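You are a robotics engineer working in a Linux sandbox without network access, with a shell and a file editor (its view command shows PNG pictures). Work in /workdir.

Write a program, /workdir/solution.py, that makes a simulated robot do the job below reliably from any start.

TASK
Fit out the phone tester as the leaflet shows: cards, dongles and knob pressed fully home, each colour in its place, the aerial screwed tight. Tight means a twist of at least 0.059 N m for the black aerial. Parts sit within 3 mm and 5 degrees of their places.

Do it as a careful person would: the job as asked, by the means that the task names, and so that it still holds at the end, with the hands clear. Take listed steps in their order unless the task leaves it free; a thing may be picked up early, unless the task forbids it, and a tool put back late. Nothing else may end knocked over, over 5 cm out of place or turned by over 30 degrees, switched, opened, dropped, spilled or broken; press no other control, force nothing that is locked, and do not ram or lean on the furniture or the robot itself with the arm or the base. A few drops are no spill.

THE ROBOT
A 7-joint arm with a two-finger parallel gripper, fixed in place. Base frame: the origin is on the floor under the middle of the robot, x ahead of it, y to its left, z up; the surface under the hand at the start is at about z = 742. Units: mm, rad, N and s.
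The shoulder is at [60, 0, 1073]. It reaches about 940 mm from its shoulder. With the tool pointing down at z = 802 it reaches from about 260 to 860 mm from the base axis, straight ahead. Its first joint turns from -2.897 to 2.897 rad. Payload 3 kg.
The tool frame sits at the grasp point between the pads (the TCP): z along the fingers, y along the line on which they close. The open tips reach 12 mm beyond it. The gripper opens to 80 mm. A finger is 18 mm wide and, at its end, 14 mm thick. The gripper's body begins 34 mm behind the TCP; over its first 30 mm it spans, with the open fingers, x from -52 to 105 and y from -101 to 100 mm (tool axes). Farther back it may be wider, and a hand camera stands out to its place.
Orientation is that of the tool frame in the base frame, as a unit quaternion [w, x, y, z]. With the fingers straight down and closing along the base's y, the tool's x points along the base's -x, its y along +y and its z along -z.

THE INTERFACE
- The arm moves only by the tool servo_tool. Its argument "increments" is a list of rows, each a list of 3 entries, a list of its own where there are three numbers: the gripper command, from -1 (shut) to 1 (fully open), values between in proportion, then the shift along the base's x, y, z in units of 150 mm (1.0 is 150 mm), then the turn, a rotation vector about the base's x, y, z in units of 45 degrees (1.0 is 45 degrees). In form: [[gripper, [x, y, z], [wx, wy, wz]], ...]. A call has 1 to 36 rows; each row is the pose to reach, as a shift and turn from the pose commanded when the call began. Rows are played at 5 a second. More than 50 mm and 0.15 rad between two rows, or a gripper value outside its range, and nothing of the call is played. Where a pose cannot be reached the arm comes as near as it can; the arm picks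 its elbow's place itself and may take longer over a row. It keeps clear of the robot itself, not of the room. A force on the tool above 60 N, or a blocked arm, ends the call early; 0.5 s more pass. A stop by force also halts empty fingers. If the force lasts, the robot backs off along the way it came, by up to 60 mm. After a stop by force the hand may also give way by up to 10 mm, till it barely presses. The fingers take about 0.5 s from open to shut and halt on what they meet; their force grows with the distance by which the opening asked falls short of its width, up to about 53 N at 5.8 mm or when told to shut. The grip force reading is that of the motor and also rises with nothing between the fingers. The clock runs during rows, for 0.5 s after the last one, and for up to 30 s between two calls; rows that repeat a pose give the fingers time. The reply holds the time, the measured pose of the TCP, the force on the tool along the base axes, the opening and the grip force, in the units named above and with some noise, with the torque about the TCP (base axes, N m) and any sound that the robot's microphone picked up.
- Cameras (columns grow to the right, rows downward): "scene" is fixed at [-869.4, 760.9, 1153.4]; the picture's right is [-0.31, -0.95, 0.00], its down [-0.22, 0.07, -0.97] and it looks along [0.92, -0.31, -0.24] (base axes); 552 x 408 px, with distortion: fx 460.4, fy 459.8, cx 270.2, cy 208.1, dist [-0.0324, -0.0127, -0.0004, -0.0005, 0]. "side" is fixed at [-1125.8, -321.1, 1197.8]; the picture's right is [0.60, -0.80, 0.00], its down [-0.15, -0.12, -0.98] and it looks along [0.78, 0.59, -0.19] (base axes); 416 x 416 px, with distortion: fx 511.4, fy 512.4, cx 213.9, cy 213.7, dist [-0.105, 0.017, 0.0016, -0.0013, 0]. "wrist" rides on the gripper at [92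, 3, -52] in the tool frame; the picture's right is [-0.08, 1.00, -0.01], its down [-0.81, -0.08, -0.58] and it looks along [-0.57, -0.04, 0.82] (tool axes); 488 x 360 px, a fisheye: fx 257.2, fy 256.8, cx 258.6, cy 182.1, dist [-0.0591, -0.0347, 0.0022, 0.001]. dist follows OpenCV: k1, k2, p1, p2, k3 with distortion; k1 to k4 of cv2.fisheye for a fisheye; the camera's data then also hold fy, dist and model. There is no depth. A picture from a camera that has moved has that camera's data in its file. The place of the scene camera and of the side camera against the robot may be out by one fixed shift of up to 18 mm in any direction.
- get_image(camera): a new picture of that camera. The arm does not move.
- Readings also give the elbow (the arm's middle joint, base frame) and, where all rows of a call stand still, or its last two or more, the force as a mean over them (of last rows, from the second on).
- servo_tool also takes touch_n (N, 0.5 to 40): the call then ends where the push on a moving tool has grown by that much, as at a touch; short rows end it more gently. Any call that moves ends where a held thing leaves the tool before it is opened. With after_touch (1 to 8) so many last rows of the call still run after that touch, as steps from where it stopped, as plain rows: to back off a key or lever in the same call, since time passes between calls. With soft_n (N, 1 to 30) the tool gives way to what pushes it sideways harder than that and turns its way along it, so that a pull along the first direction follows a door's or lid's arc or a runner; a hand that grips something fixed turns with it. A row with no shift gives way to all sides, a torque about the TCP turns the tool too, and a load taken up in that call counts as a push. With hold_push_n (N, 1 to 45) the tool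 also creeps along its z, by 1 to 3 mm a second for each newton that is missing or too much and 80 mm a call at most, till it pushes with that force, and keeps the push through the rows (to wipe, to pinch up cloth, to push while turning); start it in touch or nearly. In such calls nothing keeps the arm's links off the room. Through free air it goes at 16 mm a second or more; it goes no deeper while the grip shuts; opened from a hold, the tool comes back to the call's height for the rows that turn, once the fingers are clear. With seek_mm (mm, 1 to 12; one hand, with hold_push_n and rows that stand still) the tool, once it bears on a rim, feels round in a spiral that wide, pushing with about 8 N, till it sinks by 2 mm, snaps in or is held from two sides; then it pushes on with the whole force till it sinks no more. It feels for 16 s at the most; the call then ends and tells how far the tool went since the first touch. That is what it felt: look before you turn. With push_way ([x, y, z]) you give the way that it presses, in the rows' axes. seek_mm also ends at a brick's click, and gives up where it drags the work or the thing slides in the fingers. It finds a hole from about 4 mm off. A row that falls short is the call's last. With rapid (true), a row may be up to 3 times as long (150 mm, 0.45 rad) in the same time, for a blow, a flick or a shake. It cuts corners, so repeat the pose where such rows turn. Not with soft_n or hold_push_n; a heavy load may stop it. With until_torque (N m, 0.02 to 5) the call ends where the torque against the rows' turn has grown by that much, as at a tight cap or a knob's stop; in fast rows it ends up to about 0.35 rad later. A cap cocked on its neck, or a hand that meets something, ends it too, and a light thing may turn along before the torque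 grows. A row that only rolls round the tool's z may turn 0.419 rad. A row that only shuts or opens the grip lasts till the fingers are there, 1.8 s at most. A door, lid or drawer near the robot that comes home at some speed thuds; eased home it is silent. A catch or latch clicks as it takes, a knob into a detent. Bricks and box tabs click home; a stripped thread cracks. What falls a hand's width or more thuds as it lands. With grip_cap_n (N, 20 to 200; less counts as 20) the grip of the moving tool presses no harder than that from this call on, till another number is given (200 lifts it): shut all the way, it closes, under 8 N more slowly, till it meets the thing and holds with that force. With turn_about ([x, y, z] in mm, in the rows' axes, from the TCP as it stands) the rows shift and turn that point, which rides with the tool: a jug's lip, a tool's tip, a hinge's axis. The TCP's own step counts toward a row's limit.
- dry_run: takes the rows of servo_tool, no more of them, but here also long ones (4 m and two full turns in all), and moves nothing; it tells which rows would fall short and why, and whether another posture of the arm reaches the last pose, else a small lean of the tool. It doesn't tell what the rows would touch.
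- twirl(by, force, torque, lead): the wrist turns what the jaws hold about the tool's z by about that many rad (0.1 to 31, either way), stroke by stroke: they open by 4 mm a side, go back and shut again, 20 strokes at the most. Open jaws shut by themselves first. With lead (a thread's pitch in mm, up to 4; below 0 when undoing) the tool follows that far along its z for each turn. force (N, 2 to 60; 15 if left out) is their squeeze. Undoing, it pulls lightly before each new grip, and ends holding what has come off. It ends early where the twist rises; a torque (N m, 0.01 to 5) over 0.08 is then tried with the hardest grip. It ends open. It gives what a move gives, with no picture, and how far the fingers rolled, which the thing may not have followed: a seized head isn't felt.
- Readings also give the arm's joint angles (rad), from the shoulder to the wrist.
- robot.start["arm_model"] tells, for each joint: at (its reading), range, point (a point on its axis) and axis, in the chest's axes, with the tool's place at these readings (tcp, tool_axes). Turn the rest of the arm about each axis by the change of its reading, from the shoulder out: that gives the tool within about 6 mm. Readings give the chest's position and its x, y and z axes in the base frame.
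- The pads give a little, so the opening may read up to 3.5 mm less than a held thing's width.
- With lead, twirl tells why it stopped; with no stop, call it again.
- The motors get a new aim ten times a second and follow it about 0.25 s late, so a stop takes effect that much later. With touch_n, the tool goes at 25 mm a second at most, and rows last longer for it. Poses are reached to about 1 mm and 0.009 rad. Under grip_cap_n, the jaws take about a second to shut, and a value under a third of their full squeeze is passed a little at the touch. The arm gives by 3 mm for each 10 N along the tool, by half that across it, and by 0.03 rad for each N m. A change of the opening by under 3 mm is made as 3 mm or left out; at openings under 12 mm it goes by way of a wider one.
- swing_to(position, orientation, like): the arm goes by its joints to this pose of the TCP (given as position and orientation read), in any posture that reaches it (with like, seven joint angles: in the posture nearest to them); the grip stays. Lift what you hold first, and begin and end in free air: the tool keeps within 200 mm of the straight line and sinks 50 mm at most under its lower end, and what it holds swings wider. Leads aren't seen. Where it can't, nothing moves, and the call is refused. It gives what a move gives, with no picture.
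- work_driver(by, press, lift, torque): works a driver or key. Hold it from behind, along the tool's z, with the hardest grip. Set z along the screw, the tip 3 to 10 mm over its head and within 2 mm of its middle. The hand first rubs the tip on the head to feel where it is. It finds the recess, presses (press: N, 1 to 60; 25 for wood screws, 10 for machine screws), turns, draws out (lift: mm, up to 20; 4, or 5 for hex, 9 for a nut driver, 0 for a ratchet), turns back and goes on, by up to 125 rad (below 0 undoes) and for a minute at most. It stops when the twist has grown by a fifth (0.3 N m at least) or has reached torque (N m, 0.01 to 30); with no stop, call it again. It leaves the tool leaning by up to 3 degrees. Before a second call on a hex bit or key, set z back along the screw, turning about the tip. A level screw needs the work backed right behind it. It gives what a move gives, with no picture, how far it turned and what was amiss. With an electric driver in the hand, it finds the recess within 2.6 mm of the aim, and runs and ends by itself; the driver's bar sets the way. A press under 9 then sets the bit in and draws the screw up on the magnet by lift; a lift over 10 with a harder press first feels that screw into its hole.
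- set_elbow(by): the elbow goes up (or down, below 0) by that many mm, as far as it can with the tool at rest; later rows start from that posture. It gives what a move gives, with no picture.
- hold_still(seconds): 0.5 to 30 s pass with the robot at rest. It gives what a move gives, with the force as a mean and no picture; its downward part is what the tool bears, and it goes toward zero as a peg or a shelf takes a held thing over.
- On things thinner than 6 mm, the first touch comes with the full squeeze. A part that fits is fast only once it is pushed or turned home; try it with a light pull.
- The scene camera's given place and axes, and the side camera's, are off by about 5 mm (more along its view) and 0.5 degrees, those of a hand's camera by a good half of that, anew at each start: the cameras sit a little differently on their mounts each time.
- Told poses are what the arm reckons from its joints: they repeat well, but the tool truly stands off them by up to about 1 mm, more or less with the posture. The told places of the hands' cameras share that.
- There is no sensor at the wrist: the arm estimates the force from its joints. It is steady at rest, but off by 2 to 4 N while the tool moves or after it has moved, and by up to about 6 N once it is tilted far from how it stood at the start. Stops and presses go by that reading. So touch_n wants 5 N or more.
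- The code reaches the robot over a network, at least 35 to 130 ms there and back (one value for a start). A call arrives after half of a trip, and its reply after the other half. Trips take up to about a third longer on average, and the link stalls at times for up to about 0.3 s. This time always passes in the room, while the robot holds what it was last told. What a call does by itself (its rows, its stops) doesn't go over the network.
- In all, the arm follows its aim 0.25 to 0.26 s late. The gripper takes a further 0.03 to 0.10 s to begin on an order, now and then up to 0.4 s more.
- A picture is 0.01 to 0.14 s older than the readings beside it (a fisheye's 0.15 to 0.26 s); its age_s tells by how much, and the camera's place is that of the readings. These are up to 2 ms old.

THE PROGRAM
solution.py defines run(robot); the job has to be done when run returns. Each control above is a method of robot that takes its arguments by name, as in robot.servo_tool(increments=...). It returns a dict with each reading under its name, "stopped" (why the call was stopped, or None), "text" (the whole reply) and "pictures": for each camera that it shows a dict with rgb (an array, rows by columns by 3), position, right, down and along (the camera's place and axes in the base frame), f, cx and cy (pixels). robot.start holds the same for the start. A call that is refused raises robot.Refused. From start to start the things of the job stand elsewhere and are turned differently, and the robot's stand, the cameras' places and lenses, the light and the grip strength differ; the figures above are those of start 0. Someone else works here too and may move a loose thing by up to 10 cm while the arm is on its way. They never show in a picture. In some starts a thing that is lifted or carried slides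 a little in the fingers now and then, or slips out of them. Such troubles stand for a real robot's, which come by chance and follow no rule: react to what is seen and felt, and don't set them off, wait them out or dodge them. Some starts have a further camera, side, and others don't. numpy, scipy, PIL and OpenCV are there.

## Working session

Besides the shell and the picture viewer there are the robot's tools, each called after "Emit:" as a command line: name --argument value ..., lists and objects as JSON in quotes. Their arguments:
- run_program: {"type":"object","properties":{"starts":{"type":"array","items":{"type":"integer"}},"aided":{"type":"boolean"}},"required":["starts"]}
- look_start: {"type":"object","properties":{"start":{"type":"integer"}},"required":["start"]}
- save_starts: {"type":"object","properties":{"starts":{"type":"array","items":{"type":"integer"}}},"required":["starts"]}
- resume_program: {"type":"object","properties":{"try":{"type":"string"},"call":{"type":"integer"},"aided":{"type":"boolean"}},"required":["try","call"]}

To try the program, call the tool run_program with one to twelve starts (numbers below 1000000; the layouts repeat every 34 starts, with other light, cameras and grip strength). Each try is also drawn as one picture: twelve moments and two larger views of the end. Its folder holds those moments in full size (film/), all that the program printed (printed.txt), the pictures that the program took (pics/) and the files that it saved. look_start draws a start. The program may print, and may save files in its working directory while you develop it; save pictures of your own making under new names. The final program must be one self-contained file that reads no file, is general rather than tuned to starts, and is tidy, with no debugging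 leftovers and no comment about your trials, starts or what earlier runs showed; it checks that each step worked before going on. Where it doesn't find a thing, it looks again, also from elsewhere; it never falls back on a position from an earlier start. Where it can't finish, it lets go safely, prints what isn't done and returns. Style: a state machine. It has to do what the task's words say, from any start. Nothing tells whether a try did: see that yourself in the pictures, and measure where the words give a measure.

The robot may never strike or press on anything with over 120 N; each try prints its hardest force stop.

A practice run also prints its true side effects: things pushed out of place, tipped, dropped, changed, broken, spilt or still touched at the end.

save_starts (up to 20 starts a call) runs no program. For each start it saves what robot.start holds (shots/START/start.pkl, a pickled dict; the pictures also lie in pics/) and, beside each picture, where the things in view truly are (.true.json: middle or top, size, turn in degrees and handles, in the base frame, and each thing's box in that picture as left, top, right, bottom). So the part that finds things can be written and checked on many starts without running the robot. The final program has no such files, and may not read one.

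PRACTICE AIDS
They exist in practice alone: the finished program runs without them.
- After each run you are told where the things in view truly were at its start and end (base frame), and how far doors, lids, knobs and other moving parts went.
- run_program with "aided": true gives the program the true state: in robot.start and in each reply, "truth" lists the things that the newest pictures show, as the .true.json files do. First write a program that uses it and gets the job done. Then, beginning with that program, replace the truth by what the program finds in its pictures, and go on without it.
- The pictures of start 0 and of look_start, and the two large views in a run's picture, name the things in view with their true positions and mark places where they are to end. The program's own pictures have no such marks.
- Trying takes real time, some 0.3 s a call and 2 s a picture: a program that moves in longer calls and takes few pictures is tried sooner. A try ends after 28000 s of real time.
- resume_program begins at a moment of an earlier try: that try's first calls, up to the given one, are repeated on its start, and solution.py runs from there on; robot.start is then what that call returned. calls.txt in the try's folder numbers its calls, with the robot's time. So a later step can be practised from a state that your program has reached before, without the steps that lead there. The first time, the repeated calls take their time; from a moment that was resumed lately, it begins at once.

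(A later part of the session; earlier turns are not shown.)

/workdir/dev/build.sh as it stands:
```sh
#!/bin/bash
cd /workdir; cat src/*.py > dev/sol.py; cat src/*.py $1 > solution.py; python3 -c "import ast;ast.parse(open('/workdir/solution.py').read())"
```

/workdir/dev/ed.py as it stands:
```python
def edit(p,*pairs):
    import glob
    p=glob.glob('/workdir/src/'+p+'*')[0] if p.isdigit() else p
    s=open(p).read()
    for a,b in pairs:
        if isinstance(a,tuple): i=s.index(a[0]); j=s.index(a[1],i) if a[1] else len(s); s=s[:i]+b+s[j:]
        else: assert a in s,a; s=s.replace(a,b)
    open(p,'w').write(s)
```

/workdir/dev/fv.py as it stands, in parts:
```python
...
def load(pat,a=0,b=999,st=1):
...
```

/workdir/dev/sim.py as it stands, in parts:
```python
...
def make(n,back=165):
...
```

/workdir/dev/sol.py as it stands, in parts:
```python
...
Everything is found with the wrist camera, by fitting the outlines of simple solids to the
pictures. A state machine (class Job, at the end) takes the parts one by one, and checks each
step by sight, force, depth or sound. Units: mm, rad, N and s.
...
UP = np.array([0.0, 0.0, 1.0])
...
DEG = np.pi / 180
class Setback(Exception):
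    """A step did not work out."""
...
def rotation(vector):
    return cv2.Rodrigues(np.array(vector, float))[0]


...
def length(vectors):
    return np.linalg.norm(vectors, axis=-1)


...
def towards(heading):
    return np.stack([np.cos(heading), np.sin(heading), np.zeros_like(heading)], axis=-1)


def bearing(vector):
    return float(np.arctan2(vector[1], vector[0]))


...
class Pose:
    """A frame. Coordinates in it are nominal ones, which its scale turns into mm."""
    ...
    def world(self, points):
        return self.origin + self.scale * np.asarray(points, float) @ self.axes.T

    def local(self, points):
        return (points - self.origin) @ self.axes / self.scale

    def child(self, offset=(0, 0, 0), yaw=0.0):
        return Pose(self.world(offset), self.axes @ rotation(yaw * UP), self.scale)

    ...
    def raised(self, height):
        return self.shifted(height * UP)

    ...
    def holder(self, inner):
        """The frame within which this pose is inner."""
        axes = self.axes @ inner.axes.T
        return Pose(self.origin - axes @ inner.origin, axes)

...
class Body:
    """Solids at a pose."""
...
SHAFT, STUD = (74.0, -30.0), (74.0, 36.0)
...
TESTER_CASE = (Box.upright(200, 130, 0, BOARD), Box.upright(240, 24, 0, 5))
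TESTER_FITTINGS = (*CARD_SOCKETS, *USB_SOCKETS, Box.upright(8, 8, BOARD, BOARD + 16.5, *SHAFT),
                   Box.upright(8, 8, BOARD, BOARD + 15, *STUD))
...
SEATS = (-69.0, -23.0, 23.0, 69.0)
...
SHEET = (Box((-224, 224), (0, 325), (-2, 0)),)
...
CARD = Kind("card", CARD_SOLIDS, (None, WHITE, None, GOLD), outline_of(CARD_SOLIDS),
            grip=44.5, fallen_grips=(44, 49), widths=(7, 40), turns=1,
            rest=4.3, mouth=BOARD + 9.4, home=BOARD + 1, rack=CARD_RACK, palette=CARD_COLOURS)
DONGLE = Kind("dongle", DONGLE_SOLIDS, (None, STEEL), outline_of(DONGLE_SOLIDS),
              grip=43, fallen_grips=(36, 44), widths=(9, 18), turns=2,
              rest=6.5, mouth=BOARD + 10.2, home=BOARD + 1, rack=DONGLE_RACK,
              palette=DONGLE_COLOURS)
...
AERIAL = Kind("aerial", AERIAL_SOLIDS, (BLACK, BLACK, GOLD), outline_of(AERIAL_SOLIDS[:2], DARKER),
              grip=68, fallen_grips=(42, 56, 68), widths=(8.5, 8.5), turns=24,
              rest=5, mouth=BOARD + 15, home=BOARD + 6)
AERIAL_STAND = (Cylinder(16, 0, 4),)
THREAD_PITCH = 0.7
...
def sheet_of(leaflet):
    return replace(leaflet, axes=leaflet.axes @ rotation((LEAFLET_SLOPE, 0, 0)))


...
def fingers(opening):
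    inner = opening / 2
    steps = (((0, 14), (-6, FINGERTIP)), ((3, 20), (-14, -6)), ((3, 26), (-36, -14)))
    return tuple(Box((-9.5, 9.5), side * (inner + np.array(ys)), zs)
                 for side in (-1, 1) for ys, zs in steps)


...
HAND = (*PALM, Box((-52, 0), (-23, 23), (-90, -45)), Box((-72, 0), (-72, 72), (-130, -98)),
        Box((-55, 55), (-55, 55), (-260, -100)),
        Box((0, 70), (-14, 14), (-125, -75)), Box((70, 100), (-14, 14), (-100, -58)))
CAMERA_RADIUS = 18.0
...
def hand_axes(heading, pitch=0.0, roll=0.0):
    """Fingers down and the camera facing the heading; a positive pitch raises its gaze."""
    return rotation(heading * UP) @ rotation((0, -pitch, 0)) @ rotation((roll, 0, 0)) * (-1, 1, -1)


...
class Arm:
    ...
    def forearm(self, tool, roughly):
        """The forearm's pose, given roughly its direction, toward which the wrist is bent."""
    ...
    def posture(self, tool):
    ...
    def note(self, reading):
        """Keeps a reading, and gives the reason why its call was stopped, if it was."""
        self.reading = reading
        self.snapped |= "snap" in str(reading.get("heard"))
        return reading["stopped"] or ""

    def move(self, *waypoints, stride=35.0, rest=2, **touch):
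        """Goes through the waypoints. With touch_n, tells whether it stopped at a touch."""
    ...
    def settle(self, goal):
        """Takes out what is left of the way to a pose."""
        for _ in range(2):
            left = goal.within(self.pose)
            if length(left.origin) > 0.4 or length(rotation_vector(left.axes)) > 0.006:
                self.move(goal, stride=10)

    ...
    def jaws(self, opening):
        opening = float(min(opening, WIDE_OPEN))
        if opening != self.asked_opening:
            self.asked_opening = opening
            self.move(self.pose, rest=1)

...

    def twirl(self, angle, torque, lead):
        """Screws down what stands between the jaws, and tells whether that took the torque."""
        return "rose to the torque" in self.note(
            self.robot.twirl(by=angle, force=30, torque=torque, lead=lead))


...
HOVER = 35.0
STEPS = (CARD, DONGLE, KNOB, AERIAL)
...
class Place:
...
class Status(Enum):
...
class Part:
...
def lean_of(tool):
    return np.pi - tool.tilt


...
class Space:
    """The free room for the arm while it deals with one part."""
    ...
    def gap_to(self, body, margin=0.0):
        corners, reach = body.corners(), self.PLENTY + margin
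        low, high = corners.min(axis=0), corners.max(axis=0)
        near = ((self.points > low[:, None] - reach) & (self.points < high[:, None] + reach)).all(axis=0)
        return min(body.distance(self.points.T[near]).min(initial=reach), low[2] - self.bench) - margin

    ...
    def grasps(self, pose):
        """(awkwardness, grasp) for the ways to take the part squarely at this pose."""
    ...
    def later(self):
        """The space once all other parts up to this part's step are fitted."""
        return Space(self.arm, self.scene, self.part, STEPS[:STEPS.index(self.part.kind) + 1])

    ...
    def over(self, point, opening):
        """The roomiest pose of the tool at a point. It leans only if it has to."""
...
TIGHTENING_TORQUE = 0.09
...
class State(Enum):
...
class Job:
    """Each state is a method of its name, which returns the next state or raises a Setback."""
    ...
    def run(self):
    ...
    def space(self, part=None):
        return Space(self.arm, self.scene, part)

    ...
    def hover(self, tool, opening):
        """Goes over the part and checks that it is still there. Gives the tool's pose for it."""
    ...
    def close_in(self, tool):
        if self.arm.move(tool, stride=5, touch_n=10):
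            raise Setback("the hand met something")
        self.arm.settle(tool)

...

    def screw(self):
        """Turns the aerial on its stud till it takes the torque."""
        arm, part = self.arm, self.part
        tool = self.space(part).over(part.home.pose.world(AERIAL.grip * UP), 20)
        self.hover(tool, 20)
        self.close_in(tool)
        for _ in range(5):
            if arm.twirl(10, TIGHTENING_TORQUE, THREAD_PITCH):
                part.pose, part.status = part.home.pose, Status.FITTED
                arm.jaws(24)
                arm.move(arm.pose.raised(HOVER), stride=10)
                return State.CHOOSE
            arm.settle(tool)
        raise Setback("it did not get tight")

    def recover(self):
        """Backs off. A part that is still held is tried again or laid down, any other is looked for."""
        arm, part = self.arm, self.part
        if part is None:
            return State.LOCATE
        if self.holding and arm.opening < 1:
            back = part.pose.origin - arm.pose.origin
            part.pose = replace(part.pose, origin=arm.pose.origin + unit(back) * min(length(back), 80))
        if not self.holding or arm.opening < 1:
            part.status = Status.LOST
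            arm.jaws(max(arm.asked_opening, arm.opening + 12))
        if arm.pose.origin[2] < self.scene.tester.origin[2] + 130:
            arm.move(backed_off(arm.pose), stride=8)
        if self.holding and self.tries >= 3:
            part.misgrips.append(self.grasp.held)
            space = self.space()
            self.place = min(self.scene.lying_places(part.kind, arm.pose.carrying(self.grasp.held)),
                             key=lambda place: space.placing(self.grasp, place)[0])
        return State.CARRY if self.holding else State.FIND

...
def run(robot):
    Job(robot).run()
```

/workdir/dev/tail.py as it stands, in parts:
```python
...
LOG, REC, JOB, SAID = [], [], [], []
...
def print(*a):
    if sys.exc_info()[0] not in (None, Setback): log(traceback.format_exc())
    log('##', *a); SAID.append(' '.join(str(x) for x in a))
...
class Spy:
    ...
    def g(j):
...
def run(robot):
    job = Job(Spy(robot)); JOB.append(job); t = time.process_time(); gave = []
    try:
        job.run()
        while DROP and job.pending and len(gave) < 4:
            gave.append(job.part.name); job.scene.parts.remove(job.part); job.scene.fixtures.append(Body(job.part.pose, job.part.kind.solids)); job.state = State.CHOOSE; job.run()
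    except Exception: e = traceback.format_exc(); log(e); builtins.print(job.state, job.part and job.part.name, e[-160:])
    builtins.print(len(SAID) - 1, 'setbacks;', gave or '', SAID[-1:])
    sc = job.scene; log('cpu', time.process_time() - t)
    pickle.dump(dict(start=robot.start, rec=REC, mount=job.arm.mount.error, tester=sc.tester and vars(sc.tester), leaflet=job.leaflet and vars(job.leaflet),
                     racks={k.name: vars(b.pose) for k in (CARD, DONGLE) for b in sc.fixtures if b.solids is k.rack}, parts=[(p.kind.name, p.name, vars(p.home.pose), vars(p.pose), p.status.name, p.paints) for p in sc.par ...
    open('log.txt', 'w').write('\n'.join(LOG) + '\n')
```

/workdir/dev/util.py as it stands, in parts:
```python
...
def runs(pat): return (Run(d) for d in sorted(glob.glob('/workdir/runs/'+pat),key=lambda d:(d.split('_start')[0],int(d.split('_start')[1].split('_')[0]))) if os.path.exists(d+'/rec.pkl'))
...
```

```bash
cd /workdir/dev; cat sim.py; grep -n "SCREW" ../runs/026_start57/log.txt | head -24 | cut -c1-420 | sed 's/SCREW aerial//'
```

```text
from util import *
from cam import truth
class FakeRobot:
    Refused=KeyError
    def __init__(s,n): s.start=pickle.load(open(f'/workdir/shots/{n}/start.pkl','rb'))
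    def dry_run(s,increments): assert len(increments)<=36; return {}
def put(arm,P):
    x,y,z,w=Rotation.from_matrix(P.axes).as_quat(); arm.reading={**arm.reading,'position':P.origin,'orientation':[w,x,y,z]}
def make(n,back=165):
    th={short(k):v for k,v in truth(n).items()}; job=Job(FakeRobot(n)); sc=job.scene
    C={k:np.array([v['centre'] for m,v in th.items() if m.endswith(k.name)]) for k in STEPS}
    s=length(C[CARD][:,None]-C[CARD]).max()/138; a,b=C[CARD].mean(0),C[DONGLE].mean(0)
    T=Pose.level(a,bearing(b-a),s).child((190,20,-29)); sc.tester=T
    sc.fixtures=[Body(sheet_of(T.child((20,max(back,T.local(C[KNOB][0])[1]+80),0))),SHEET),Body(T,TESTER_CASE),Body(T,TESTER_FITTINGS)]
    rng=np.random.default_rng(n)
    def add(k,name,pose,spot,turn=0): sc.parts.append(Part(k,name,None,Place(T.child((*spot,k.home),turn),k.turns,s*(k.mouth-k.home)),pose))
    for k,x,row in ((CARD,-190,CARD_ROW),(DONGLE,180,DONGLE_ROW)):
        rack=T.child((x,-20,0)); sc.fixtures.append(Body(rack,k.rack)); sc.seats[k]=[Place(rack.child((0,y,k.rest)),2,s*(k.rack[0].high[2]-k.rest)) for y in SEATS]
        for c,i in enumerate(rng.permutation(4)): add(k,f'{k.name[0]}{i}{c}',sc.seats[k][i].pose.child(yaw=np.pi*rng.integers(2)),(COLUMNS[c],row),QUARTER)
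    for k,spot in ((KNOB,SHAFT),(AERIAL,STUD)): add(k,k.name,Pose.level([*C[k][0][:2],T.origin[2]+s*k.rest],T.yaw,s),spot)
    sc.fixtures.append(Body(sc.parts[-1].pose.child(-5*UP),AERIAL_STAND)); sc.seats[AERIAL]=[Place(sc.parts[-1].pose,24,0)]
    return job
def play(job,until=None,steps=25):
    sc,arm,o=job.scene,job.arm,[]
    for _ in range(steps):
        if until and until(job): break
        try: st=job.choose()
        except Setback as e: o.append(f'FAIL {job.part.name} {e}'); break
        if st is State.WITHDRAW: break
        p=job.part
        if st is State.SCREW:
            t=job.space(p).over(p.home.pose.world(AERIAL.grip*UP),20); p.status=Status.FITTED
            if t.axes[2,2]>-.99999: o.append('lean%.1f'%(np.arccos(-t.axes[2,2])/DEG))
            continue
        if st.name=='SWEEP':
            a=job.stroke.start; b=a.shifted(job.stroke.shift); p.pose=p.pose.shifted(b.origin-a.origin-5*unit(b.origin-a.origin)); o.append(f'{p.name}:{"drag" if job.stroke.drags else "push"}%d'%length(b.origin-a.origin)); put(arm,b.raised(HOVER))
            while Space(arm,sc,p).gap_to(Body(p.pose.raised(-1),p.kind.solids))>0: p.pose=p.pose.raised(-1)
            continue
        g,pl=job.grasp,job.place; tool=p.pose.holder(g.held); arm.reading={**arm.reading,'width':g.opening+18}
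        if not job.space().route(backed_off(tool)): o.append('NOROUTE1 '+p.name)
        put(arm,tool.raised(HOVER)); p.status=Status.HELD; arm.reading['width']=g.width
        c,t2=job.space().placing(g,pl)
        if not job.space().route(t2.raised(pl.depth+16),g): o.append('NOROUTE2 '+p.name)
        put(arm,backed_off(t2)); p.pose=t2.carrying(g.held); p.status=Status.FITTED if pl is p.home and p.kind is not AERIAL else Status.WAITING
        if pl.pose.tilt>STANDING: p.pose=p.kind.settled(p.pose,sc.tester.origin[2]); o.append('w%d,b%d'%(g.width,g.bite))
        pitch=round(np.arctan2(-g.held.axes[0,2],-g.held.axes[2,2])/DEG); edge=g.width>1.2*p.kind.widths[0]
        if abs(pitch)>=15 or pl is not p.home or (edge and p.kind is CARD): o.append(f"{p.name}:{pitch}{'E'*int(edge)}{'' if pl is p.home else '>lie' if pl.pose.tilt>1 else '>rest'}")
    return o
if __name__=='__main__':
    for n in range(*map(int,sys.argv[1:4])):
        t=time.time(); print(n,*play(make(n)),round(time.time()-t),flush=True)
413:450  servo  t 747.5 [ 74.5  36.8 139.4]  F [-0.3  0.4  1.8] w 38.2 q7 -0.21/-0.20 el 0  
414:452  servo  t 751.3 [ 73.9  34.  136.2]  F [0.2 0.3 3.3] w 38.2 q7 -1.71/-1.77 el -11  
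415:453  get_i
416:454  servo  t 752.6 [ 73.9  34.  136.2]  F [-0.6  0.3  4. ] w 20.2 q7 -1.71/-1.77 el -11  
417:455  servo touch_n t 755.2 [ 75.2  36.4 101.3]  F [1.1 0.3 2.7] w 20.2 q7 -1.71/-1.77 el -9  
418:456  servo  t 756.3 [ 75.1  36.5 101.4]  F [0.9 0.4 3. ] w 20.2 q7 -1.70/-1.76 el -8  
419:457  servo  t 757.5 [ 75.1  36.4 100.4]  F [-0.6  0.6  2.8] w 20.2 q7 -1.71/-1.77 el -8  
420:458  twirl by,force,torque,lead t 759.4 [ 73.7  35.2 101.1]  F [2.1 6.  3.9] w 8.4 q7 -1.72/-1.76 el -3 the wrist has no room to roll {'fingers rolled': 0.0, 'strokes': 0}
421:459  servo  t 760.5 [ 76.2  39.4 101.7]  F [0.6 0.6 1.3] w 20.4 q7 -1.71/-1.76 el -6  
422:460  servo  t 761.7 [ 74.2  36.3 101.1]  F [1.4 1.1 2.7] w 20.4 q7 -1.71/-1.76 el -10  
423:461  twirl by,force,torque,lead t 792.0 [ 72.4  35.9 101.9]  F [4.5 9.5 2.3] w 8.4 q7 -2.21/-2.27 el -3 the arm has no room for the strokes {'fingers rolled': 0.89, 'strokes': 6}
424:462  servo  t 794.1 [ 74.6  35.9 101.4]  F [0.1 0.8 2.5] w 20.2 q7 -1.70/-1.76 el -10  
425:463  servo  t 795.3 [ 75.4  36.3 101.2]  F [-1.4  0.9  1.5] w 20.2 q7 -1.71/-1.77 el -11  
426:464  twirl by,force,torque,lead t 855.2 [ 76.1  38.8 101.5]  F [-1.  -0.6  2.9] w 15.4 q7 -1.97/-2.03 el -3  {'fingers rolled': 6.161, 'strokes': 7}
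427:465  servo  t 856.6 [ 74.7  36.7 101.7]  F [0.2 0.2 3.1] w 20.4 q7 -1.70/-1.77 el -12  
428:466  servo  t 857.8 [ 74.8  36.7 101.7]  F [0.6 0.1 3.5] w 20.4 q7 -1.70/-1.77 el -12  
429:467  twirl by,force,torque,lead t 859.5 [ 74.8  36.1 100.2]  F [3.7 7.3 2.6] w 8.6 q7 -1.71/-1.76 el -2 the wrist has no room to roll {'fingers rolled': 0.0, 'strokes': 0}
430:468  servo  t 860.7 [ 75.8  38.7 101.8]  F [-0.2 -0.8  1.6] w 19.6 q7 -1.69/-1.77 el -11  
431:469  servo  t 861.8 [ 75.6  36.9 101.7]  F [0.6 1.2 3.2] w 19.6 q7 -1.68/-1.76 el -14  
432:470  twirl by,force,torque,lead t 863.6 [ 75.1  35.9 101.6]  F [4.9 7.2 4. ] w 8.6 q7 -1.70/-1.76 el -2 the wrist has no room to roll {'fingers rolled': 0.0, 'strokes': 0}
433:471  servo  t 865.2 [ 75.8  38.6 100.8]  F [-0.   0.7  3.2] w 19.6 q7 -1.68/-1.77 el -12  
434:472  servo  t 866.3 [ 74.1  36.5 101.6]  F [0.7 0.2 2.9] w 19.6 q7 -1.68/-1.77 el -14  
435:## : it did not get tight
452:494  servo  t 905.0 [ 67.7  24.7 192. ]  F [0.8 2.1 3.1] w 37.8 q7 -2.11/-2.31 el -30  
```

```bash
cd /workdir/dev
grep "twirl" ../runs/026_start57/log.txt | sed -E 's/SCREW aerial twirl by,force,torque,lead t [0-9.]+//; s/F \[[^]]*\]//' | cut -c1-170 | tail -20; cat > t47.py <<'E'
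from util import *
def job_of(pat):
    R=next(runs(pat)); D=R.d
    class FR:
        start=D['start']
        def dry_run(s,increments): return {}
    job=Job(FR()); sc=job.scene; T=sc.tester=R.tester
    sc.fixtures=[Body(sheet_of(R.leaflet),SHEET),Body(T,TESTER_CASE),Body(T,TESTER_FITTINGS)]
    for k in (CARD,DONGLE):
        rack=R.racks[k.name]; sc.fixtures.append(Body(rack,k.rack)); sc.seats[k]=[Place(rack.child((0,y,k.rest)),2,rack.scale*(k.rack[0].high[2]-k.rest)) for y in SEATS]
    for kn,n,home,pose,st,paints in D['parts']:
        k=R.K[kn]; sc.parts.append(Part(k,n,paints,Place(Pose(**home),k.turns,T.scale*(k.mouth-k.home)),Pose(**pose),Status[st]))
    return R,job
if __name__=='__main__':
    R,job=job_of('026_start57'); T=job.scene.tester; arm=job.arm
    p=T.world((*STUD,AERIAL.home+AERIAL.grip)); print(T.scale,p,length((p-arm.shoulder)[:2]),arm.shoulder)
    t=Space(arm,job.scene).over(p,20); print(lean_of(t)/DEG,length(arm.posture(t).forearm.origin-arm.shoulder))
    out=towards(bearing(p-arm.shoulder))
    for l in range(0,9): print(l,length(arm.posture(Pose(p,rotation(l*DEG*np.cross(out,UP))@hand_axes(0))).forearm.origin-arm.shoulder))
    print(R.d['start']['arm_model'])
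E
python3 t47.py
```

```text
502  [ 75.4  35.9 102.4]   w 8.6 q7 -1.70/-1.76 el -5 the wrist has no room to roll {'fingers rolled': 0.0, 'strokes': 0}
505  [ 75.   36.3 100.8]   w 8.6 q7 -1.71/-1.77 el -4 the wrist has no room to roll {'fingers rolled': 0.0, 'strokes': 0}
508  [ 75.3  36.2 101.7]   w 8.6 q7 -1.71/-1.77 el -3 the wrist has no room to roll {'fingers rolled': 0.0, 'strokes': 0}
511  [ 74.8  36.4 101.1]   w 8.4 q7 -1.69/-1.76 el -6 the wrist has no room to roll {'fingers rolled': 0.0, 'strokes': 0}
514  [ 75.2  36.  101. ]   w 8.4 q7 -1.69/-1.76 el -5 the wrist has no room to roll {'fingers rolled': 0.0, 'strokes': 0}
546  [ 74.5  36.3 101.5]   w 8.4 q7 -1.70/-1.76 el -5 the wrist has no room to roll {'fingers rolled': 0.0, 'strokes': 0}
549  [ 74.5  36.4 101.5]   w 8.4 q7 -1.70/-1.76 el -4 the wrist has no room to roll {'fingers rolled': 0.0, 'strokes': 0}
552  [ 74.4  36.5 100.8]   w 8.4 q7 -1.72/-1.77 el -3 the wrist has no room to roll {'fingers rolled': 0.0, 'strokes': 0}
555  [ 75.   36.3 100.8]   w 8.4 q7 -1.71/-1.77 el -6 the wrist has no room to roll {'fingers rolled': 0.0, 'strokes': 0}
558  [ 74.4  37.4 104.1]   w 16.0 q7 -2.27/-2.34 el -2  {'fingers rolled': 3.84, 'strokes': 7}
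588  [ 74.5  36.  101.5]   w 8.4 q7 -1.71/-1.76 el -2 the wrist has no room to roll {'fingers rolled': 0.0, 'strokes': 0}
591  [ 74.6  38.1 102.7]   w 16.4 q7 -2.03/-2.09 el -6  {'fingers rolled': 6.981, 'strokes': 7}
594  [ 74.7  36.3 100.8]   w 8.6 q7 -1.71/-1.76 el -4 the wrist has no room to roll {'fingers rolled': 0.0, 'strokes': 0}
597  [ 74.9  36.1 101.2]   w 8.6 q7 -1.72/-1.76 el -4 the wrist has no room to roll {'fingers rolled': 0.0, 'strokes': 0}
600  [ 74.9  35.9 101.5]   w 8.6 q7 -1.73/-1.77 el -2 the wrist has no room to roll {'fingers rolled': 0.0, 'strokes': 0}
632  [ 74.5  36.2 101. ]   w 8.4 q7 -1.72/-1.76 el -2 the wrist has no room to roll {'fingers rolled': 0.0, 'strokes': 0}
635  [ 74.7  36.1 100.8]   w 8.4 q7 -1.72/-1.76 el -2 the wrist has no room to roll {'fingers rolled': 0.0, 'strokes': 0}
638  [ 74.1  36.2 101.9]   w 8.4 q7 -1.71/-1.77 el -4 the wrist has no room to roll {'fingers rolled': 0.0, 'strokes': 0}
641  [ 74.9  36.2 101.5]   w 8.4 q7 -1.72/-1.77 el -2 the wrist has no room to roll {'fingers rolled': 0.0, 'strokes': 0}
644  [ 74.6  36.3 100.9]   w 8.4 q7 -1.71/-1.77 el -3 the wrist has no room to roll {'fingers rolled': 0.0, 'strokes': 0}
1.0103776848322579 [741.92 448.61 834.73] 816.3084109346336 [  60.    -0.1 1073. ]
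4.000000000000031 715.088796351701
0 728.9792854084548
1 725.452618694645
2 721.9609260315744
3 718.5057886106953
4 715.088796351701
5 711.7115469569754
6 708.3756449023431
7 705.0827003575396
8 701.8343280414927
{'at': [0.17959, -0.41504, 0.02234, 2.49617, 0.011, 1.06064, 0.19443], 'range': [[-2.86234, 2.86234], [-1.72788, 1.72788], [-2.86234, 2.86234], [0.10472, 3.03687], [-2.86234, 2.86234], [-0.57596, 3.12414], [-3.64774, 2.07694]], 'point': [[60.0, 0.0, 0.0], [60.0, 0.0, 0.0], [-65.4, -22.8, 289.2], [8.5, -7.5, 322.4], [376.6, 66.1, 206.9], [376.6, 66.1, 206.9], [463.0, 83.2, 99.8]], 'axis': [[0.0, 0.0, 1.0], [-0.1786, 0.9839, 0.0], [-0.3968, -0.072, 0.9151], [-0.1987, 0.98, -0.009], [0.8561, 0.169, -0.4884], [-0.1934, 0.9811, 0.0005], [-0.0002, 0.0005, -1.0]], 'slides': [False, False, False, False, False, False, False], 'tcp': [462.9, 83.2, -0.2], 'tool_axes': [[-1.0, -0.0003, 0.0002], [-0.0003, 1.0, 0.0005], [-0.0002, 0.0005, -1.0]]}
```

```bash
cd /workdir/dev; cat > state.py <<'E'

def restore(robot, S):
    """dev: a Job as it was at a recorded moment"""
    now = robot.start; robot.start = S['start']; job = Job(robot); job.arm.mount.error = S['mount']
    if 'position' in now: job.arm.reading = now; job.arm.asked_opening = now['width']
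    sc = job.scene; T = sc.tester = Pose(**S['tester']); job.leaflet = Pose(**S['leaflet']); K = {k.name: k for k in STEPS}
    sc.fixtures = [Body(sheet_of(job.leaflet), SHEET), Body(T, TESTER_CASE), Body(T, TESTER_FITTINGS)]
    for k in (CARD, DONGLE):
        rack = Pose(**S['racks'][k.name]); sc.fixtures.append(Body(rack, k.rack))
        sc.seats[k] = [Place(rack.child((0, y, k.rest)), 2, rack.scale * (k.rack[0].high[2] - k.rest)) for y in SEATS]
    for n, pose, st in S['now']:
        k = K[n.split()[-1]]; home, paints = S['info'][n]
        sc.parts.append(Part(k, n, paints, Place(Pose(**home), k.turns, T.scale * (k.mouth - k.home)), Pose(**pose), Status[st]))
    A = Pose(**S['aerial']); sc.fixtures.append(Body(A.child(-AERIAL.rest * UP), AERIAL_STAND)); sc.seats[AERIAL] = [Place(A, 24, 0)]
    job.part = next((p for p in sc.parts if p.name == S['part']), None); job.state = State.CHOOSE
    return job
E
cat > res.py <<'E'
from util import *
import base64,zlib,sol
exec(open('/workdir/dev/state.py').read())
def state(run,n):
    D=pickle.load(open(f'/workdir/runs/{run}/rec.pkl','rb')); st=dict(D['start']); st.pop('truth',0)
    st['pictures']={'wrist':{k:v for k,v in st['pictures']['wrist'].items() if k!='rgb'}}
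    rs=[r for r in D['rec'] if r['parts']]; r=[r for r in rs if r['n']<=n][-1]
    info={p[1]:(p[2],p[5]) for p in D['parts']}; info.update({q['part']:(q['home'],q['paints']) for q in rs})
    return dict(start=st,mount=D['mount'],tester=D['tester'],leaflet=D['leaflet'],racks=D['racks'],now=r['parts'],part=r['part'],info=info,aerial=rs[0]['parts'][-1][1])
def job_at(run,n):
    S=state(run,n)
    class FR:
        start=S['start']
        def dry_run(s,increments): return {}
    return restore(FR(),S)
if __name__=='__main__':   # res.py RUN N [< extra code defining setup(job)]
    S=state(sys.argv[1],int(sys.argv[2])); b=base64.b64encode(zlib.compress(pickle.dumps(S))).decode()
    tail=open('/workdir/dev/tail.py').read().replace('job = Job(Spy(robot)); JOB.append(job);','job = restore(Spy(robot), SAVED); JOB.append(job);').replace('        job.run()\n        while','        setup(job); job.run()\n        while')
    open('/workdir/solution.py','w').write(open('/workdir/dev/sol.py').read()+open('/workdir/dev/state.py').read()+tail+f'\nimport base64, zlib\nSAVED = pickle.loads(zlib.decompress(base64.b64decode("{b}")))\nDROP = {{}}\ndef setup(job): pass\n'+sys.stdin.read())
E
python3 res.py 026_start57 453 <<'E'
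def setup(job):
    arm, part = job.arm, job.part
    p = part.home.pose.world(AERIAL.grip * UP); out = towards(bearing(p - arm.shoulder)); h = bearing(-arm.pose.axes[:, 0])
    for lean, by in ((4.5, 2.6), (5, 2.6), (5.5, 2.6), (6, 2.6), (7, 2.6), (6, 10), (6, 10), (6, 10)):
        tool = Pose(p, rotation(lean * DEG * np.cross(out, UP)) @ hand_axes(h))
        arm.move(tool, stride=5); arm.settle(tool)
        done = arm.twirl(by, TIGHTENING_TORQUE, THREAD_PITCH); r = arm.reading
        builtins.print(lean, r['stopped'], r['fingers rolled'], r['strokes'], r['ft_force'], r['moment'], r['joint angles'][3], r.get('heard'))
        if done: break
    arm.jaws(24); arm.move(arm.pose.raised(HOVER), stride=10); job.state = State.WITHDRAW
E
sed -n '455,459p' ../runs/026_start57/calls.txt | cut -c1-100
```

```text
455 755.2 s servo_tool
456 756.3 s servo_tool
457 757.5 s servo_tool
458 759.4 s twirl
459 760.5 s servo_tool
```

Emit:
resume_program --try "026_start57" --call 457 --aided true

```text
start 57: the program crashed; ended at 758 s after 0 calls; force stops 0; side effects: the hand isn't clear of pt aerial; picture: runs/027_start57/film.png
truly, at the start (base frame, mm): green test card middle [497.0, 554.0, 763.0], turned 59.0 degrees; red test card middle [450.0, 474.0, 763.0], turned 59.0 degrees; black test card middle [521.0, 594.0, 763.0], turned -121.0 degrees; blue test card middle [474.0, 515.0, 763.0], turned 59.0 degrees; yellow dongle middle [792.0, 326.0, 766.0], turned 59.0 degrees; orange dongle middle [816.0, 366.0, 766.0], turned 59.0 degrees; white dongle middle [839.0, 406.0, 766.0], turned -121.0 degrees; purple dongle middle [768.0, 286.0, 766.0], turned -121.0 degrees; black aerial middle [618.0, 317.0, 779.0], turned -31.0 degrees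; silver knob middle [686.0, 346.0, 742.0], turned -81.0 degrees
truly, at the end (base frame, mm): green test card middle [608.0, 520.0, 787.0], turned -31.0 degrees; red test card middle [640.0, 501.0, 787.0], turned -31.0 degrees; black test card middle [671.0, 483.0, 787.0], turned -31.0 degrees; blue test card middle [703.0, 465.0, 787.0], turned -31.0 degrees; yellow dongle middle [575.0, 465.0, 786.0], turned -31.0 degrees; orange dongle middle [607.0, 446.0, 786.0], turned 149.0 degrees; white dongle middle [639.0, 428.0, 786.0], turned -31.0 degrees; purple dongle middle [670.0, 410.0, 786.0], turned 149.0 degrees; black aerial middle [742.0, 448.0, 809.0], turned -60.0 degrees; silver knob middle [708.0, 391.0, 773.0], turned -172.0 degrees; tester leaflet middle [861.0, 640.0, 864.0], turned -11.0 degrees; duster middle [951.0, 260.0, 755.0], its own corners [[985.0, 253.0, 735.0], [969.0, 346.0, 736.0], [1009.0, 308.0, 755.0], [923.0, 159.0, 735.0]], 19% lying open
Traceback (most recent call last):
  File "solution.py", line 2104, in run
    job = restore(Spy(robot), SAVED); JOB.append(job); t = time.process_time(); gave = []
                  ~~~^^^^^^^
  File "solution.py", line 2050, in __init__
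    s.rng = np.random.default_rng(int(np.asarray(robot.start['pictures']['wrist']['rgb']).sum()))
                                                 ~~~~~~~~~~~~~~~~~~~~~~~^^^^^^^^^
KeyError: 'wrist'
```

```bash
cd /workdir; sed -i "s/default_rng(int(np.asarray(robot.start\['pictures'\]\['wrist'\]\['rgb'\]).sum()))/default_rng(int(np.asarray(robot.start['pictures'].get('wrist', {}).get('rgb', 0)).sum()))/" dev/tail.py solution.py; grep -c "get('wrist'" solution.py
```

```text
1
```

Emit:
resume_program --try "026_start57" --call 457 --aided true

```text
start 57: the program ran to its end; ended at 814 s after 24 calls; force stops 1, the hardest at 66 N; side effects: none; picture: runs/028_start57/film.png
truly, at the start (base frame, mm): green test card middle [497.0, 554.0, 763.0], turned 59.0 degrees; red test card middle [450.0, 474.0, 763.0], turned 59.0 degrees; black test card middle [521.0, 594.0, 763.0], turned -121.0 degrees; blue test card middle [474.0, 515.0, 763.0], turned 59.0 degrees; yellow dongle middle [792.0, 326.0, 766.0], turned 59.0 degrees; orange dongle middle [816.0, 366.0, 766.0], turned 59.0 degrees; white dongle middle [839.0, 406.0, 766.0], turned -121.0 degrees; purple dongle middle [768.0, 286.0, 766.0], turned -121.0 degrees; black aerial middle [618.0, 317.0, 779.0], turned -31.0 degrees; silver knob middle [686.0, 346.0, 742.0], turned -81.0 degrees
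truly, at the end (base frame, mm): green test card middle [608.0, 520.0, 787.0], turned -31.0 degrees; red test card middle [640.0, 501.0, 787.0], turned -31.0 degrees; black test card middle [671.0, 483.0, 787.0], turned -31.0 degrees; blue test card middle [703.0, 465.0, 787.0], turned -31.0 degrees; yellow dongle middle [575.0, 465.0, 786.0], turned -31.0 degrees; orange dongle middle [607.0, 446.0, 786.0], turned 149.0 degrees; white dongle middle [639.0, 428.0, 786.0], turned -31.0 degrees; purple dongle middle [670.0, 410.0, 786.0], turned 149.0 degrees; black aerial middle [742.0, 448.0, 809.0], turned 112.0 degrees; silver knob middle [708.0, 391.0, 773.0], turned -172.0 degrees; tester leaflet middle [861.0, 640.0, 864.0], turned -11.0 degrees; duster middle [951.0, 260.0, 755.0], its own corners [[985.0, 253.0, 735.0], [969.0, 346.0, 736.0], [1009.0, 308.0, 755.0], [923.0, 159.0, 735.0]], 19% lying open
4.5 the wrist has no room to roll 0.0 0 [-2.7, -2.9, 1.8] [-0.09, 0.16, 0.31] 0.497 None
5 the force on the tool passed its limit at 66 N (the readings are from after the stop); the commanded pose is now the measured one 0.367 1 [5.3, 2.7, 0.9] [0.02, 0.35, 0.28] 0.691 None
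5.5 the wrist has no room to roll 0.0 0 [15.4, 8.2, 3.2] [-0.38, 0.77, 0.14] 0.483 None
6 the arm has no room for the strokes 0.07 3 [32.1, 19.6, -2.1] [-0.15, 0.4, 0.26] 0.485 None
7 the twist at the wrist rose to the torque asked for 1.728 3 [0.0, -0.2, 2.1] [0.0, 0.08, 0.29] 0.871 None
0 setbacks;  ['Not done: aerial.']
```

```bash
cd /workdir; sed 's/CHOOSE aerial//' runs/028_start57/log.txt | cut -c1-130 | head -22 | grep -B1 twirl; for r in 016_start23 019_start23 020_start23 025_start31 021_start1 021_start0; do echo $r; grep twirl runs/$r/log.txt | sed -E 's/SCREW aerial twirl by,force,torque,lead t [0-9.]+//' | cut -c1-190 | head -4; done; cd dev; cat > t48.py <<'E'
from sim import *
o=[]
for n in range(34):
    j=make(n); p=j.scene.tester.world((*STUD,AERIAL.home+AERIAL.grip)); o.append((round(length(j.arm.posture(Pose(p,hand_axes(0))).forearm.origin-j.arm.shoulder)),n))
print(sorted(o)[::-1][:8])
E
python3 t48.py
```

```text
3  servo  t 761.1 [ 74.8  36.3 101.2]  F [-0.4 -0.2  1.8] w 20.2 q7 -1.71/-1.77 el -12  
4  twirl by,force,torque,lead t 763.7 [ 74.2  35.1 101.3]  F [2.4 3.7 2.8] w 8.4 q7 -1.73/-1.76 el -2 the wrist has no room to rol
--
7  servo  t 767.1 [ 74.7  36.3 100.4]  F [0.3 1.6 2.8] w 20.4 q7 -1.70/-1.77 el -11  
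8  twirl by,force,torque,lead t 771.4 [ 76.3  34.7 100.9]  F [3.2 5.  0.9] w 8.8 q7 -1.27/-1.31 el -6 the force on the tool passed
--
11  servo  t 775.9 [ 74.5  36.6 100.9]  F [0.1 1.4 2.8] w 19.8 q7 -1.71/-1.77 el -13  {'stops so far': '1, the hardest at 66 N'}
12  twirl by,force,torque,lead t 779.1 [ 74.2  36.5 100.6]  F [4.  6.9 3.1] w 8.4 q7 -1.72/-1.76 el -1 the wrist has no room to ro
--
15  servo  t 783.0 [ 74.7  37.1 101.4]  F [1.1 0.6 3. ] w 20.4 q7 -1.68/-1.77 el -17  {'stops so far': '1, the hardest at 66 N'}
16  twirl by,force,torque,lead t 788.2 [ 74.4  36.2 101.6]  F [17.7 33.2 -2.1] w 8.4 q7 -1.66/-1.71 el -2 the arm has no room for 
--
19  servo  t 792.3 [ 75.   37.2 101.1]  F [-0.   0.7  2.5] w 20.4 q7 -1.66/-1.77 el -25  {'stops so far': '1, the hardest at 66 N'
20  twirl by,force,torque,lead t 808.7 [ 74.3  36.1 101.4]  F [ 0.3 -0.   2. ] w 16.2 q7 0.37/0.34 el -3 the twist at the wrist ro
016_start23
019_start23
020_start23
025_start31
783  [ 75.8  36.7 101.9]  F [ 0.6 -0.6  0.1] w 15.2 q7 -1.76/-1.82 el -6  {'stops so far': '1, the hardest at 60 N', 'fingers rolled': 10.001, 'strokes': 8}
786  [ 75.6  39.  103. ]  F [ 0.  -0.3 -0.4] w 15.2 q7 -1.32/-1.35 el -3  {'stops so far': '1, the hardest at 60 N', 'fingers rolled': 10.001, 'strokes': 6}
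789  [74.9 37.  99.9]  F [ 1.3  1.9 -0.4] w 15.2 q7 -1.61/-1.65 el -5  {'stops so far': '1, the hardest at 60 N', 'fingers rolled': 8.796, 'strokes': 8}
792  [ 75.6  36.8 101.1]  F [0.1 1.  1.2] w 15.2 q7 -1.90/-1.95 el -6 the twist at the wrist rose to the torque asked for {'stops so far': '1, the hardest at 60 N', 'fingers rolled': 1.501, 
021_start1
021_start0
399  [ 75.1  36.8 102. ]  F [ 0.6 -0.1 -0.8] w 15.3 q7 -1.06/-1.15 el -19  {'fingers rolled': 10.001, 'strokes': 5}
402  [ 75.2  36.8 100.8]  F [ 1.1  0.6 -0.5] w 15.3 q7 -1.05/-1.16 el -22  {'fingers rolled': 10.001, 'strokes': 5}
404  [ 75.7  36.2 101.5]  F [ 1.  -0.  -2.2] w 15.1 q7 -1.05/-1.16 el -24  {'fingers rolled': 10.001, 'strokes': 5}
406  [ 75.2  36.5 102.2]  F [ 1.6  1.  -1.2] w 15.3 q7 -1.07/-1.18 el -24 the twist at the wrist rose to the torque asked for {'fingers rolled': 0.384, 'strokes': 2}
[(730, 23), (719, 31), (717, 1), (709, 0), (701, 22), (701, 18), (700, 29), (692, 7)]
```

```bash
cd /workdir/dev; python3 res.py 026_start57 453 <<'E'
def setup(job):
    arm, part = job.arm, job.part
    p = part.home.pose.world(AERIAL.grip * UP); h = bearing(p - arm.shoulder)
    arc = [Pose(p, hand_axes(h + t * DEG, 12 * DEG)) for t in range(63, -64, -7)]
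    arm.move(arc[-1], stride=5)
    def M(n=3):
        o = []
        for _ in range(n): arm.note(arm.robot.hold_still(seconds=0.5)); o.append(arm.reading['moment'][2])
        return o
    for i in range(15):
        arm.move(*arc[::-1]); arm.settle(arc[0]); arm.jaws(0); f0 = arm.force
        arm.move(*arc); f = arm.force; a = M(); arm.jaws(20); b = M()
        builtins.print(i, a, b, f.round(), arm.reading.get('heard') or '')
    arm.jaws(24); arm.move(arm.pose.raised(HOVER), stride=10); job.state = State.WITHDRAW
E
```

```text
(no output)
```

Emit:
resume_program --try "026_start57" --call 457 --aided true

```text
start 57: the program ran to its end; ended at 1072 s after 180 calls; force stops 0; side effects: none; picture: runs/029_start57/film.png
truly, at the start (base frame, mm): green test card middle [497.0, 554.0, 763.0], turned 59.0 degrees; red test card middle [450.0, 474.0, 763.0], turned 59.0 degrees; black test card middle [521.0, 594.0, 763.0], turned -121.0 degrees; blue test card middle [474.0, 515.0, 763.0], turned 59.0 degrees; yellow dongle middle [792.0, 326.0, 766.0], turned 59.0 degrees; orange dongle middle [816.0, 366.0, 766.0], turned 59.0 degrees; white dongle middle [839.0, 406.0, 766.0], turned -121.0 degrees; purple dongle middle [768.0, 286.0, 766.0], turned -121.0 degrees; black aerial middle [618.0, 317.0, 779.0], turned -31.0 degrees; silver knob middle [686.0, 346.0, 742.0], turned -81.0 degrees
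truly, at the end (base frame, mm): green test card middle [608.0, 520.0, 787.0], turned -31.0 degrees; red test card middle [640.0, 501.0, 787.0], turned -31.0 degrees; black test card middle [671.0, 483.0, 787.0], turned -31.0 degrees; blue test card middle [703.0, 465.0, 787.0], turned -31.0 degrees; yellow dongle middle [575.0, 465.0, 786.0], turned -31.0 degrees; orange dongle middle [607.0, 446.0, 786.0], turned 149.0 degrees; white dongle middle [639.0, 428.0, 786.0], turned -31.0 degrees; purple dongle middle [670.0, 410.0, 786.0], turned 149.0 degrees; black aerial middle [742.0, 448.0, 806.0], turned 95.0 degrees; silver knob middle [708.0, 391.0, 773.0], turned -172.0 degrees; tester leaflet middle [861.0, 640.0, 864.0], turned -11.0 degrees; duster middle [951.0, 260.0, 755.0], its own corners [[985.0, 253.0, 735.0], [969.0, 346.0, 736.0], [1009.0, 308.0, 755.0], [923.0, 159.0, 735.0]], 19% lying open
0 [0.23, 0.24, 0.22] [0.27, 0.27, 0.27] [6. 3. 3.] 
1 [0.1, 0.11, 0.11] [0.21, 0.19, 0.21] [-0. -1.  3.] 
2 [0.22, 0.23, 0.22] [0.24, 0.25, 0.24] [ 1. -2.  2.] 
3 [0.12, 0.12, 0.12] [0.12, 0.13, 0.12] [1. 0. 4.] 
4 [0.32, 0.32, 0.31] [0.05, 0.05, 0.05] [ 1. -0.  4.] 
5 [0.22, 0.21, 0.23] [0.12, 0.13, 0.14] [2. 1. 2.] 
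6 [0.06, 0.06, 0.07] [0.06, 0.05, 0.06] [3. 2. 3.] 
7 [0.18, 0.17, 0.18] [0.18, 0.18, 0.17] [1. 1. 2.] 
8 [0.05, 0.07, 0.06] [0.21, 0.2, 0.21] [2. 1. 3.] 
9 [0.13, 0.12, 0.13] [0.12, 0.13, 0.13] [2. 1. 2.] 
10 [0.27, 0.27, 0.27] [0.18, 0.2, 0.19] [ 3. -2.  4.] 
11 [0.25, 0.26, 0.25] [0.13, 0.12, 0.13] [1. 4. 1.] 
12 [0.22, 0.24, 0.24] [0.23, 0.22, 0.22] [ 1. -1.  3.] 
13 [0.28, 0.28, 0.27] [0.27, 0.26, 0.27] [-3. -3.  6.] 
14 [0.28, 0.28, 0.28] [0.27, 0.28, 0.28] [ 0. -3.  3.] 
0 setbacks;  ['Not done: aerial.']
```

```bash
cd /workdir/dev; python3 res.py 026_start57 453 <<'E'
def setup(job):
    arm, part = job.arm, job.part
    p = part.home.pose.world(AERIAL.grip * UP); h = bearing(p - arm.shoulder)
    arc = [Pose(p, hand_axes(h + t * DEG, 12 * DEG)) for t in range(63, -64, -7)]
    arm.move(arc[-1], stride=5)
    for i in range(15):
        arm.move(*arc[::-1]); arm.settle(arc[0]); arm.jaws(0)
        arm.move(*arc); arm.jaws(20)
        if i in (1, 2, 4, 5): continue
        t = Pose(p, hand_axes(h + 0.3, 5.5 * DEG)); arm.move(arc[9], t); arm.settle(t)
        arm.twirl(0.6, TIGHTENING_TORQUE, THREAD_PITCH); r = arm.reading
        o = [i, (r['stopped'] or '')[:30], r['fingers rolled'], r['strokes'], r['ft_force']]
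        t = Pose(p, hand_axes(h + 0.2, 5.5 * DEG)); arm.move(t); arm.settle(t); arm.jaws(0)
        arm.move(t.child(yaw=0.1))
        s = arm.move(*[t.child(yaw=a) for a in np.arange(0.13, 0.42, 0.03)], until_torque=0.07); arm.jaws(20)
        builtins.print(*o, s); arm.move(arc[9], arc[-1])
    arm.jaws(24); arm.move(arm.pose.raised(HOVER), stride=10); job.state = State.WITHDRAW
E
```

```text
(no output)
```

Emit:
resume_program --try "026_start57" --call 457 --aided true

```text
start 57: the program ran to its end; ended at 1254 s after 213 calls; force stops 0; side effects: none; picture: runs/030_start57/film.png
truly, at the start (base frame, mm): green test card middle [497.0, 554.0, 763.0], turned 59.0 degrees; red test card middle [450.0, 474.0, 763.0], turned 59.0 degrees; black test card middle [521.0, 594.0, 763.0], turned -121.0 degrees; blue test card middle [474.0, 515.0, 763.0], turned 59.0 degrees; yellow dongle middle [792.0, 326.0, 766.0], turned 59.0 degrees; orange dongle middle [816.0, 366.0, 766.0], turned 59.0 degrees; white dongle middle [839.0, 406.0, 766.0], turned -121.0 degrees; purple dongle middle [768.0, 286.0, 766.0], turned -121.0 degrees; black aerial middle [618.0, 317.0, 779.0], turned -31.0 degrees; silver knob middle [686.0, 346.0, 742.0], turned -81.0 degrees
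truly, at the end (base frame, mm): green test card middle [608.0, 520.0, 787.0], turned -31.0 degrees; red test card middle [640.0, 501.0, 787.0], turned -31.0 degrees; black test card middle [671.0, 483.0, 787.0], turned -31.0 degrees; blue test card middle [703.0, 465.0, 787.0], turned -31.0 degrees; yellow dongle middle [575.0, 465.0, 786.0], turned -31.0 degrees; orange dongle middle [607.0, 446.0, 786.0], turned 149.0 degrees; white dongle middle [639.0, 428.0, 786.0], turned -31.0 degrees; purple dongle middle [670.0, 410.0, 786.0], turned 149.0 degrees; black aerial middle [742.0, 448.0, 806.0], turned 95.0 degrees; silver knob middle [708.0, 391.0, 773.0], turned -172.0 degrees; tester leaflet middle [861.0, 640.0, 864.0], turned -11.0 degrees; duster middle [951.0, 260.0, 755.0], its own corners [[985.0, 253.0, 735.0], [969.0, 346.0, 736.0], [1009.0, 308.0, 755.0], [923.0, 159.0, 735.0]], 19% lying open
0  0.593 1 [-0.1, -0.6, 1.4] True
3  0.593 1 [1.2, 1.3, 2.5] True
6  0.593 1 [0.5, -0.7, 2.6] True
7  0.593 1 [1.3, -0.4, 2.3] True
8  0.593 1 [0.0, 1.4, 1.9] True
9  0.593 1 [-0.2, -0.3, 2.7] True
10 the twist at the wrist rose to 0.035 2 [-0.8, 0.9, 2.5] True
11 the twist at the wrist rose to 0.017 2 [0.3, 0.9, 3.6] True
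12 the twist at the wrist rose to 0.017 2 [0.3, -0.2, 2.2] True
13 the twist at the wrist rose to 0.017 2 [0.1, -0.2, 3.5] True
14 the twist at the wrist rose to 0.035 2 [-0.1, 0.7, 1.9] True
0 setbacks;  ['Not done: aerial.']
```

```bash
cd /workdir/dev; python3 - <<'E'
from ed import edit
edit('50',('''    def twirl(self''','''    def crank(self, point, strokes):
        """Screws down what stands upright at this point, with the hand leaning outward all along."""
        outward, opening = bearing(point - self.shoulder), self.asked_opening
        arc = [Pose(point, hand_axes(outward + turn * DEG, 12 * DEG)) for turn in range(63, -64, -7)]
        for _ in range(strokes):
            self.settle(arc[0])
            self.jaws(0)
            self.move(*arc)
            self.jaws(opening)

    def twirl(self'''))
edit('70',(('    def screw(self):','    def recover'),'''    def screw(self):
        """Turns the aerial on its stud till it takes the torque. Where the hand cannot stand
        upright so far out, it cranks, and twirls only a little to feel the torque."""
        arm, part = self.arm, self.part
        point = part.home.pose.world(AERIAL.grip * UP)
        outward = bearing(point - arm.shoulder)
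        far = arm.posture(Pose(point, hand_axes(outward))).slack < 1
        tool = Pose(point, hand_axes(outward + 0.3, 5.5 * DEG)) if far else self.space(part).over(point, 20)
        self.hover(tool, 20)
        self.close_in(tool)
        for _ in range(5):
            if far:
                arm.crank(point, 4)
            arm.settle(tool)
            if arm.twirl(0.6 if far else 10, TIGHTENING_TORQUE, THREAD_PITCH):
                part.pose, part.status = part.home.pose, Status.FITTED
                arm.jaws(24)
                arm.move(arm.pose.raised(HOVER), stride=10)
                return State.CHOOSE
        raise Setback("it did not get tight")

'''))
E
bash build.sh dev/tail.py; grep -n "CHOOSE knob" -B3 -A4 ../runs/026_start41/log.txt | cut -c1-110 | head -9; cat > t49.py <<'E'
from res import *
job=job_at('026_start41',40); sc,arm=job.scene,job.arm; T=sc.tester; k=sc.parts[-2]
print(T.scale,T.local(k.pose.origin),T.local(arm.shoulder),T.local(sc.fixtures[4].pose.origin),T.local(job.leaflet.origin),(job.leaflet.yaw-T.yaw)/DEG)
sp=job.space(k).later()
print([(round(c,1),round(lean_of(k.pose.holder(g.held))/DEG)) for c,g in sp.grasps(k.pose)])
out=bearing(k.pose.origin-arm.shoulder)
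for pitch in range(15,65,5):
    row=[]
    for h in list(range(-60,61,15))+list(range(120,241,15)):
        tool=Pose(k.pose.world(11*UP),hand_axes(out+h*DEG,pitch*DEG*(1 if h<100 else -1))).child(-6.5*UP)
        po=arm.posture(tool); span=length(po.forearm.origin-arm.shoulder)
        gs=[sp.gap_to(Body(tool,fingers(33))),sp.gap_to(Body(tool,sp.camera),CAMERA_RADIUS),sp.gap_to(Body(tool,HAND),1.5)]
        row.append('  far' if span>718 else '  lim' if po.slack<-.5 else '%s%4.0f'%('fch'[np.argmin(gs)],min(gs)))
    print(pitch,*row)
E
python3 t49.py
```

```text
522-596 INSERT purple dongle servo  t 1137.6 [ 32.7 -33.5  69.2] foot[1.6 0.4 0.3] F [0.4 0.4 0.3] w 17.6 q7 -
523-597 INSERT purple dongle servo  t 1139.0 [ 32.7 -33.5  69.2]  F [0.3 0.1 0.4] w 30.6 q7 -2.23/-2.27 el -58
524-598 INSERT purple dongle servo  t 1140.6 [ 32.5 -34.4 104. ]  F [-0.  -0.3 -2.3] w 30.6 q7 -2.21/-2.27 el 
525:## CHOOSE knob: there is no room to grasp it
526-599 RECOVER knob servo  t 1142.8 [ 32.6 -34.4 104.1]  F [-0.1 -0.3 -2.2] w 42.5 q7 -2.21/-2.27 el -59  
527-600 RECOVER knob servo  t 1144.8 [ 32.5 -35.1 139.3]  F [ 0.  -0.9 -2.1] w 42.5 q7 -2.20/-2.28 el -59  
528-601 FIND knob servo  t 1146.0 [ 32.5 -35.1 139.3]  F [ 0.2 -0.9 -1.7] w 79.9 q7 -2.20/-2.28 el -59  
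529-603 FIND knob servo  t 1149.7 [239.6 -81.8 176. ]  F [ 0.2 -0.  -0.4] w 79.9 q7 -1.01/-1.01 el -18  
0.9737336732906932 [250.5   26.45   0.  ] [-367.3  -637.88  336.89] [184.86 -20.3    0.  ] [-25.09 191.6   -0.42] -15.26583325058125
[]
15   far   far   far   far   far   far   far   far   far   far   far   far   far   far   far   far   far   far
20   far   far   far   far   far   far   far   far   far   far   far   far   far   far   far   far   far   far
25   far   far   far   far   far   far   far   far   far   far   far   far   far   far   far   far   far   far
30   far   far   far   far   far   far   far   far   far   far   far   far   far   far   far   far   far   far
35   far   far   far c  -8 c -11 c -11   far   far   far   far   far   far f   1 f   1   lim   far   far   far
40   far   far   far c -18 c -18 c -18   far   far   far   far   far   far h  -1 h  -1   lim   far   far   far
45   far   far c -28 c -28 c -28 c -28 c -28   far   far   far   far h  -6 h  -5 h  -5   lim   lim   far   far
50   far   far c -37 c -37 c -37 c -37 c -37   far   far   far   far h -10 h -10 h  -9   lim   lim   far   far
55   far   far c -46 c -46 c -46 c -46 c -46   far   far   far   far h -14 h -15 h -15   lim   lim   far   far
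60   far   far c -55 c -55 c -55 c -55 c -55   far   far   far   far h -19 h -19 h -19   lim   lim   far   far
```

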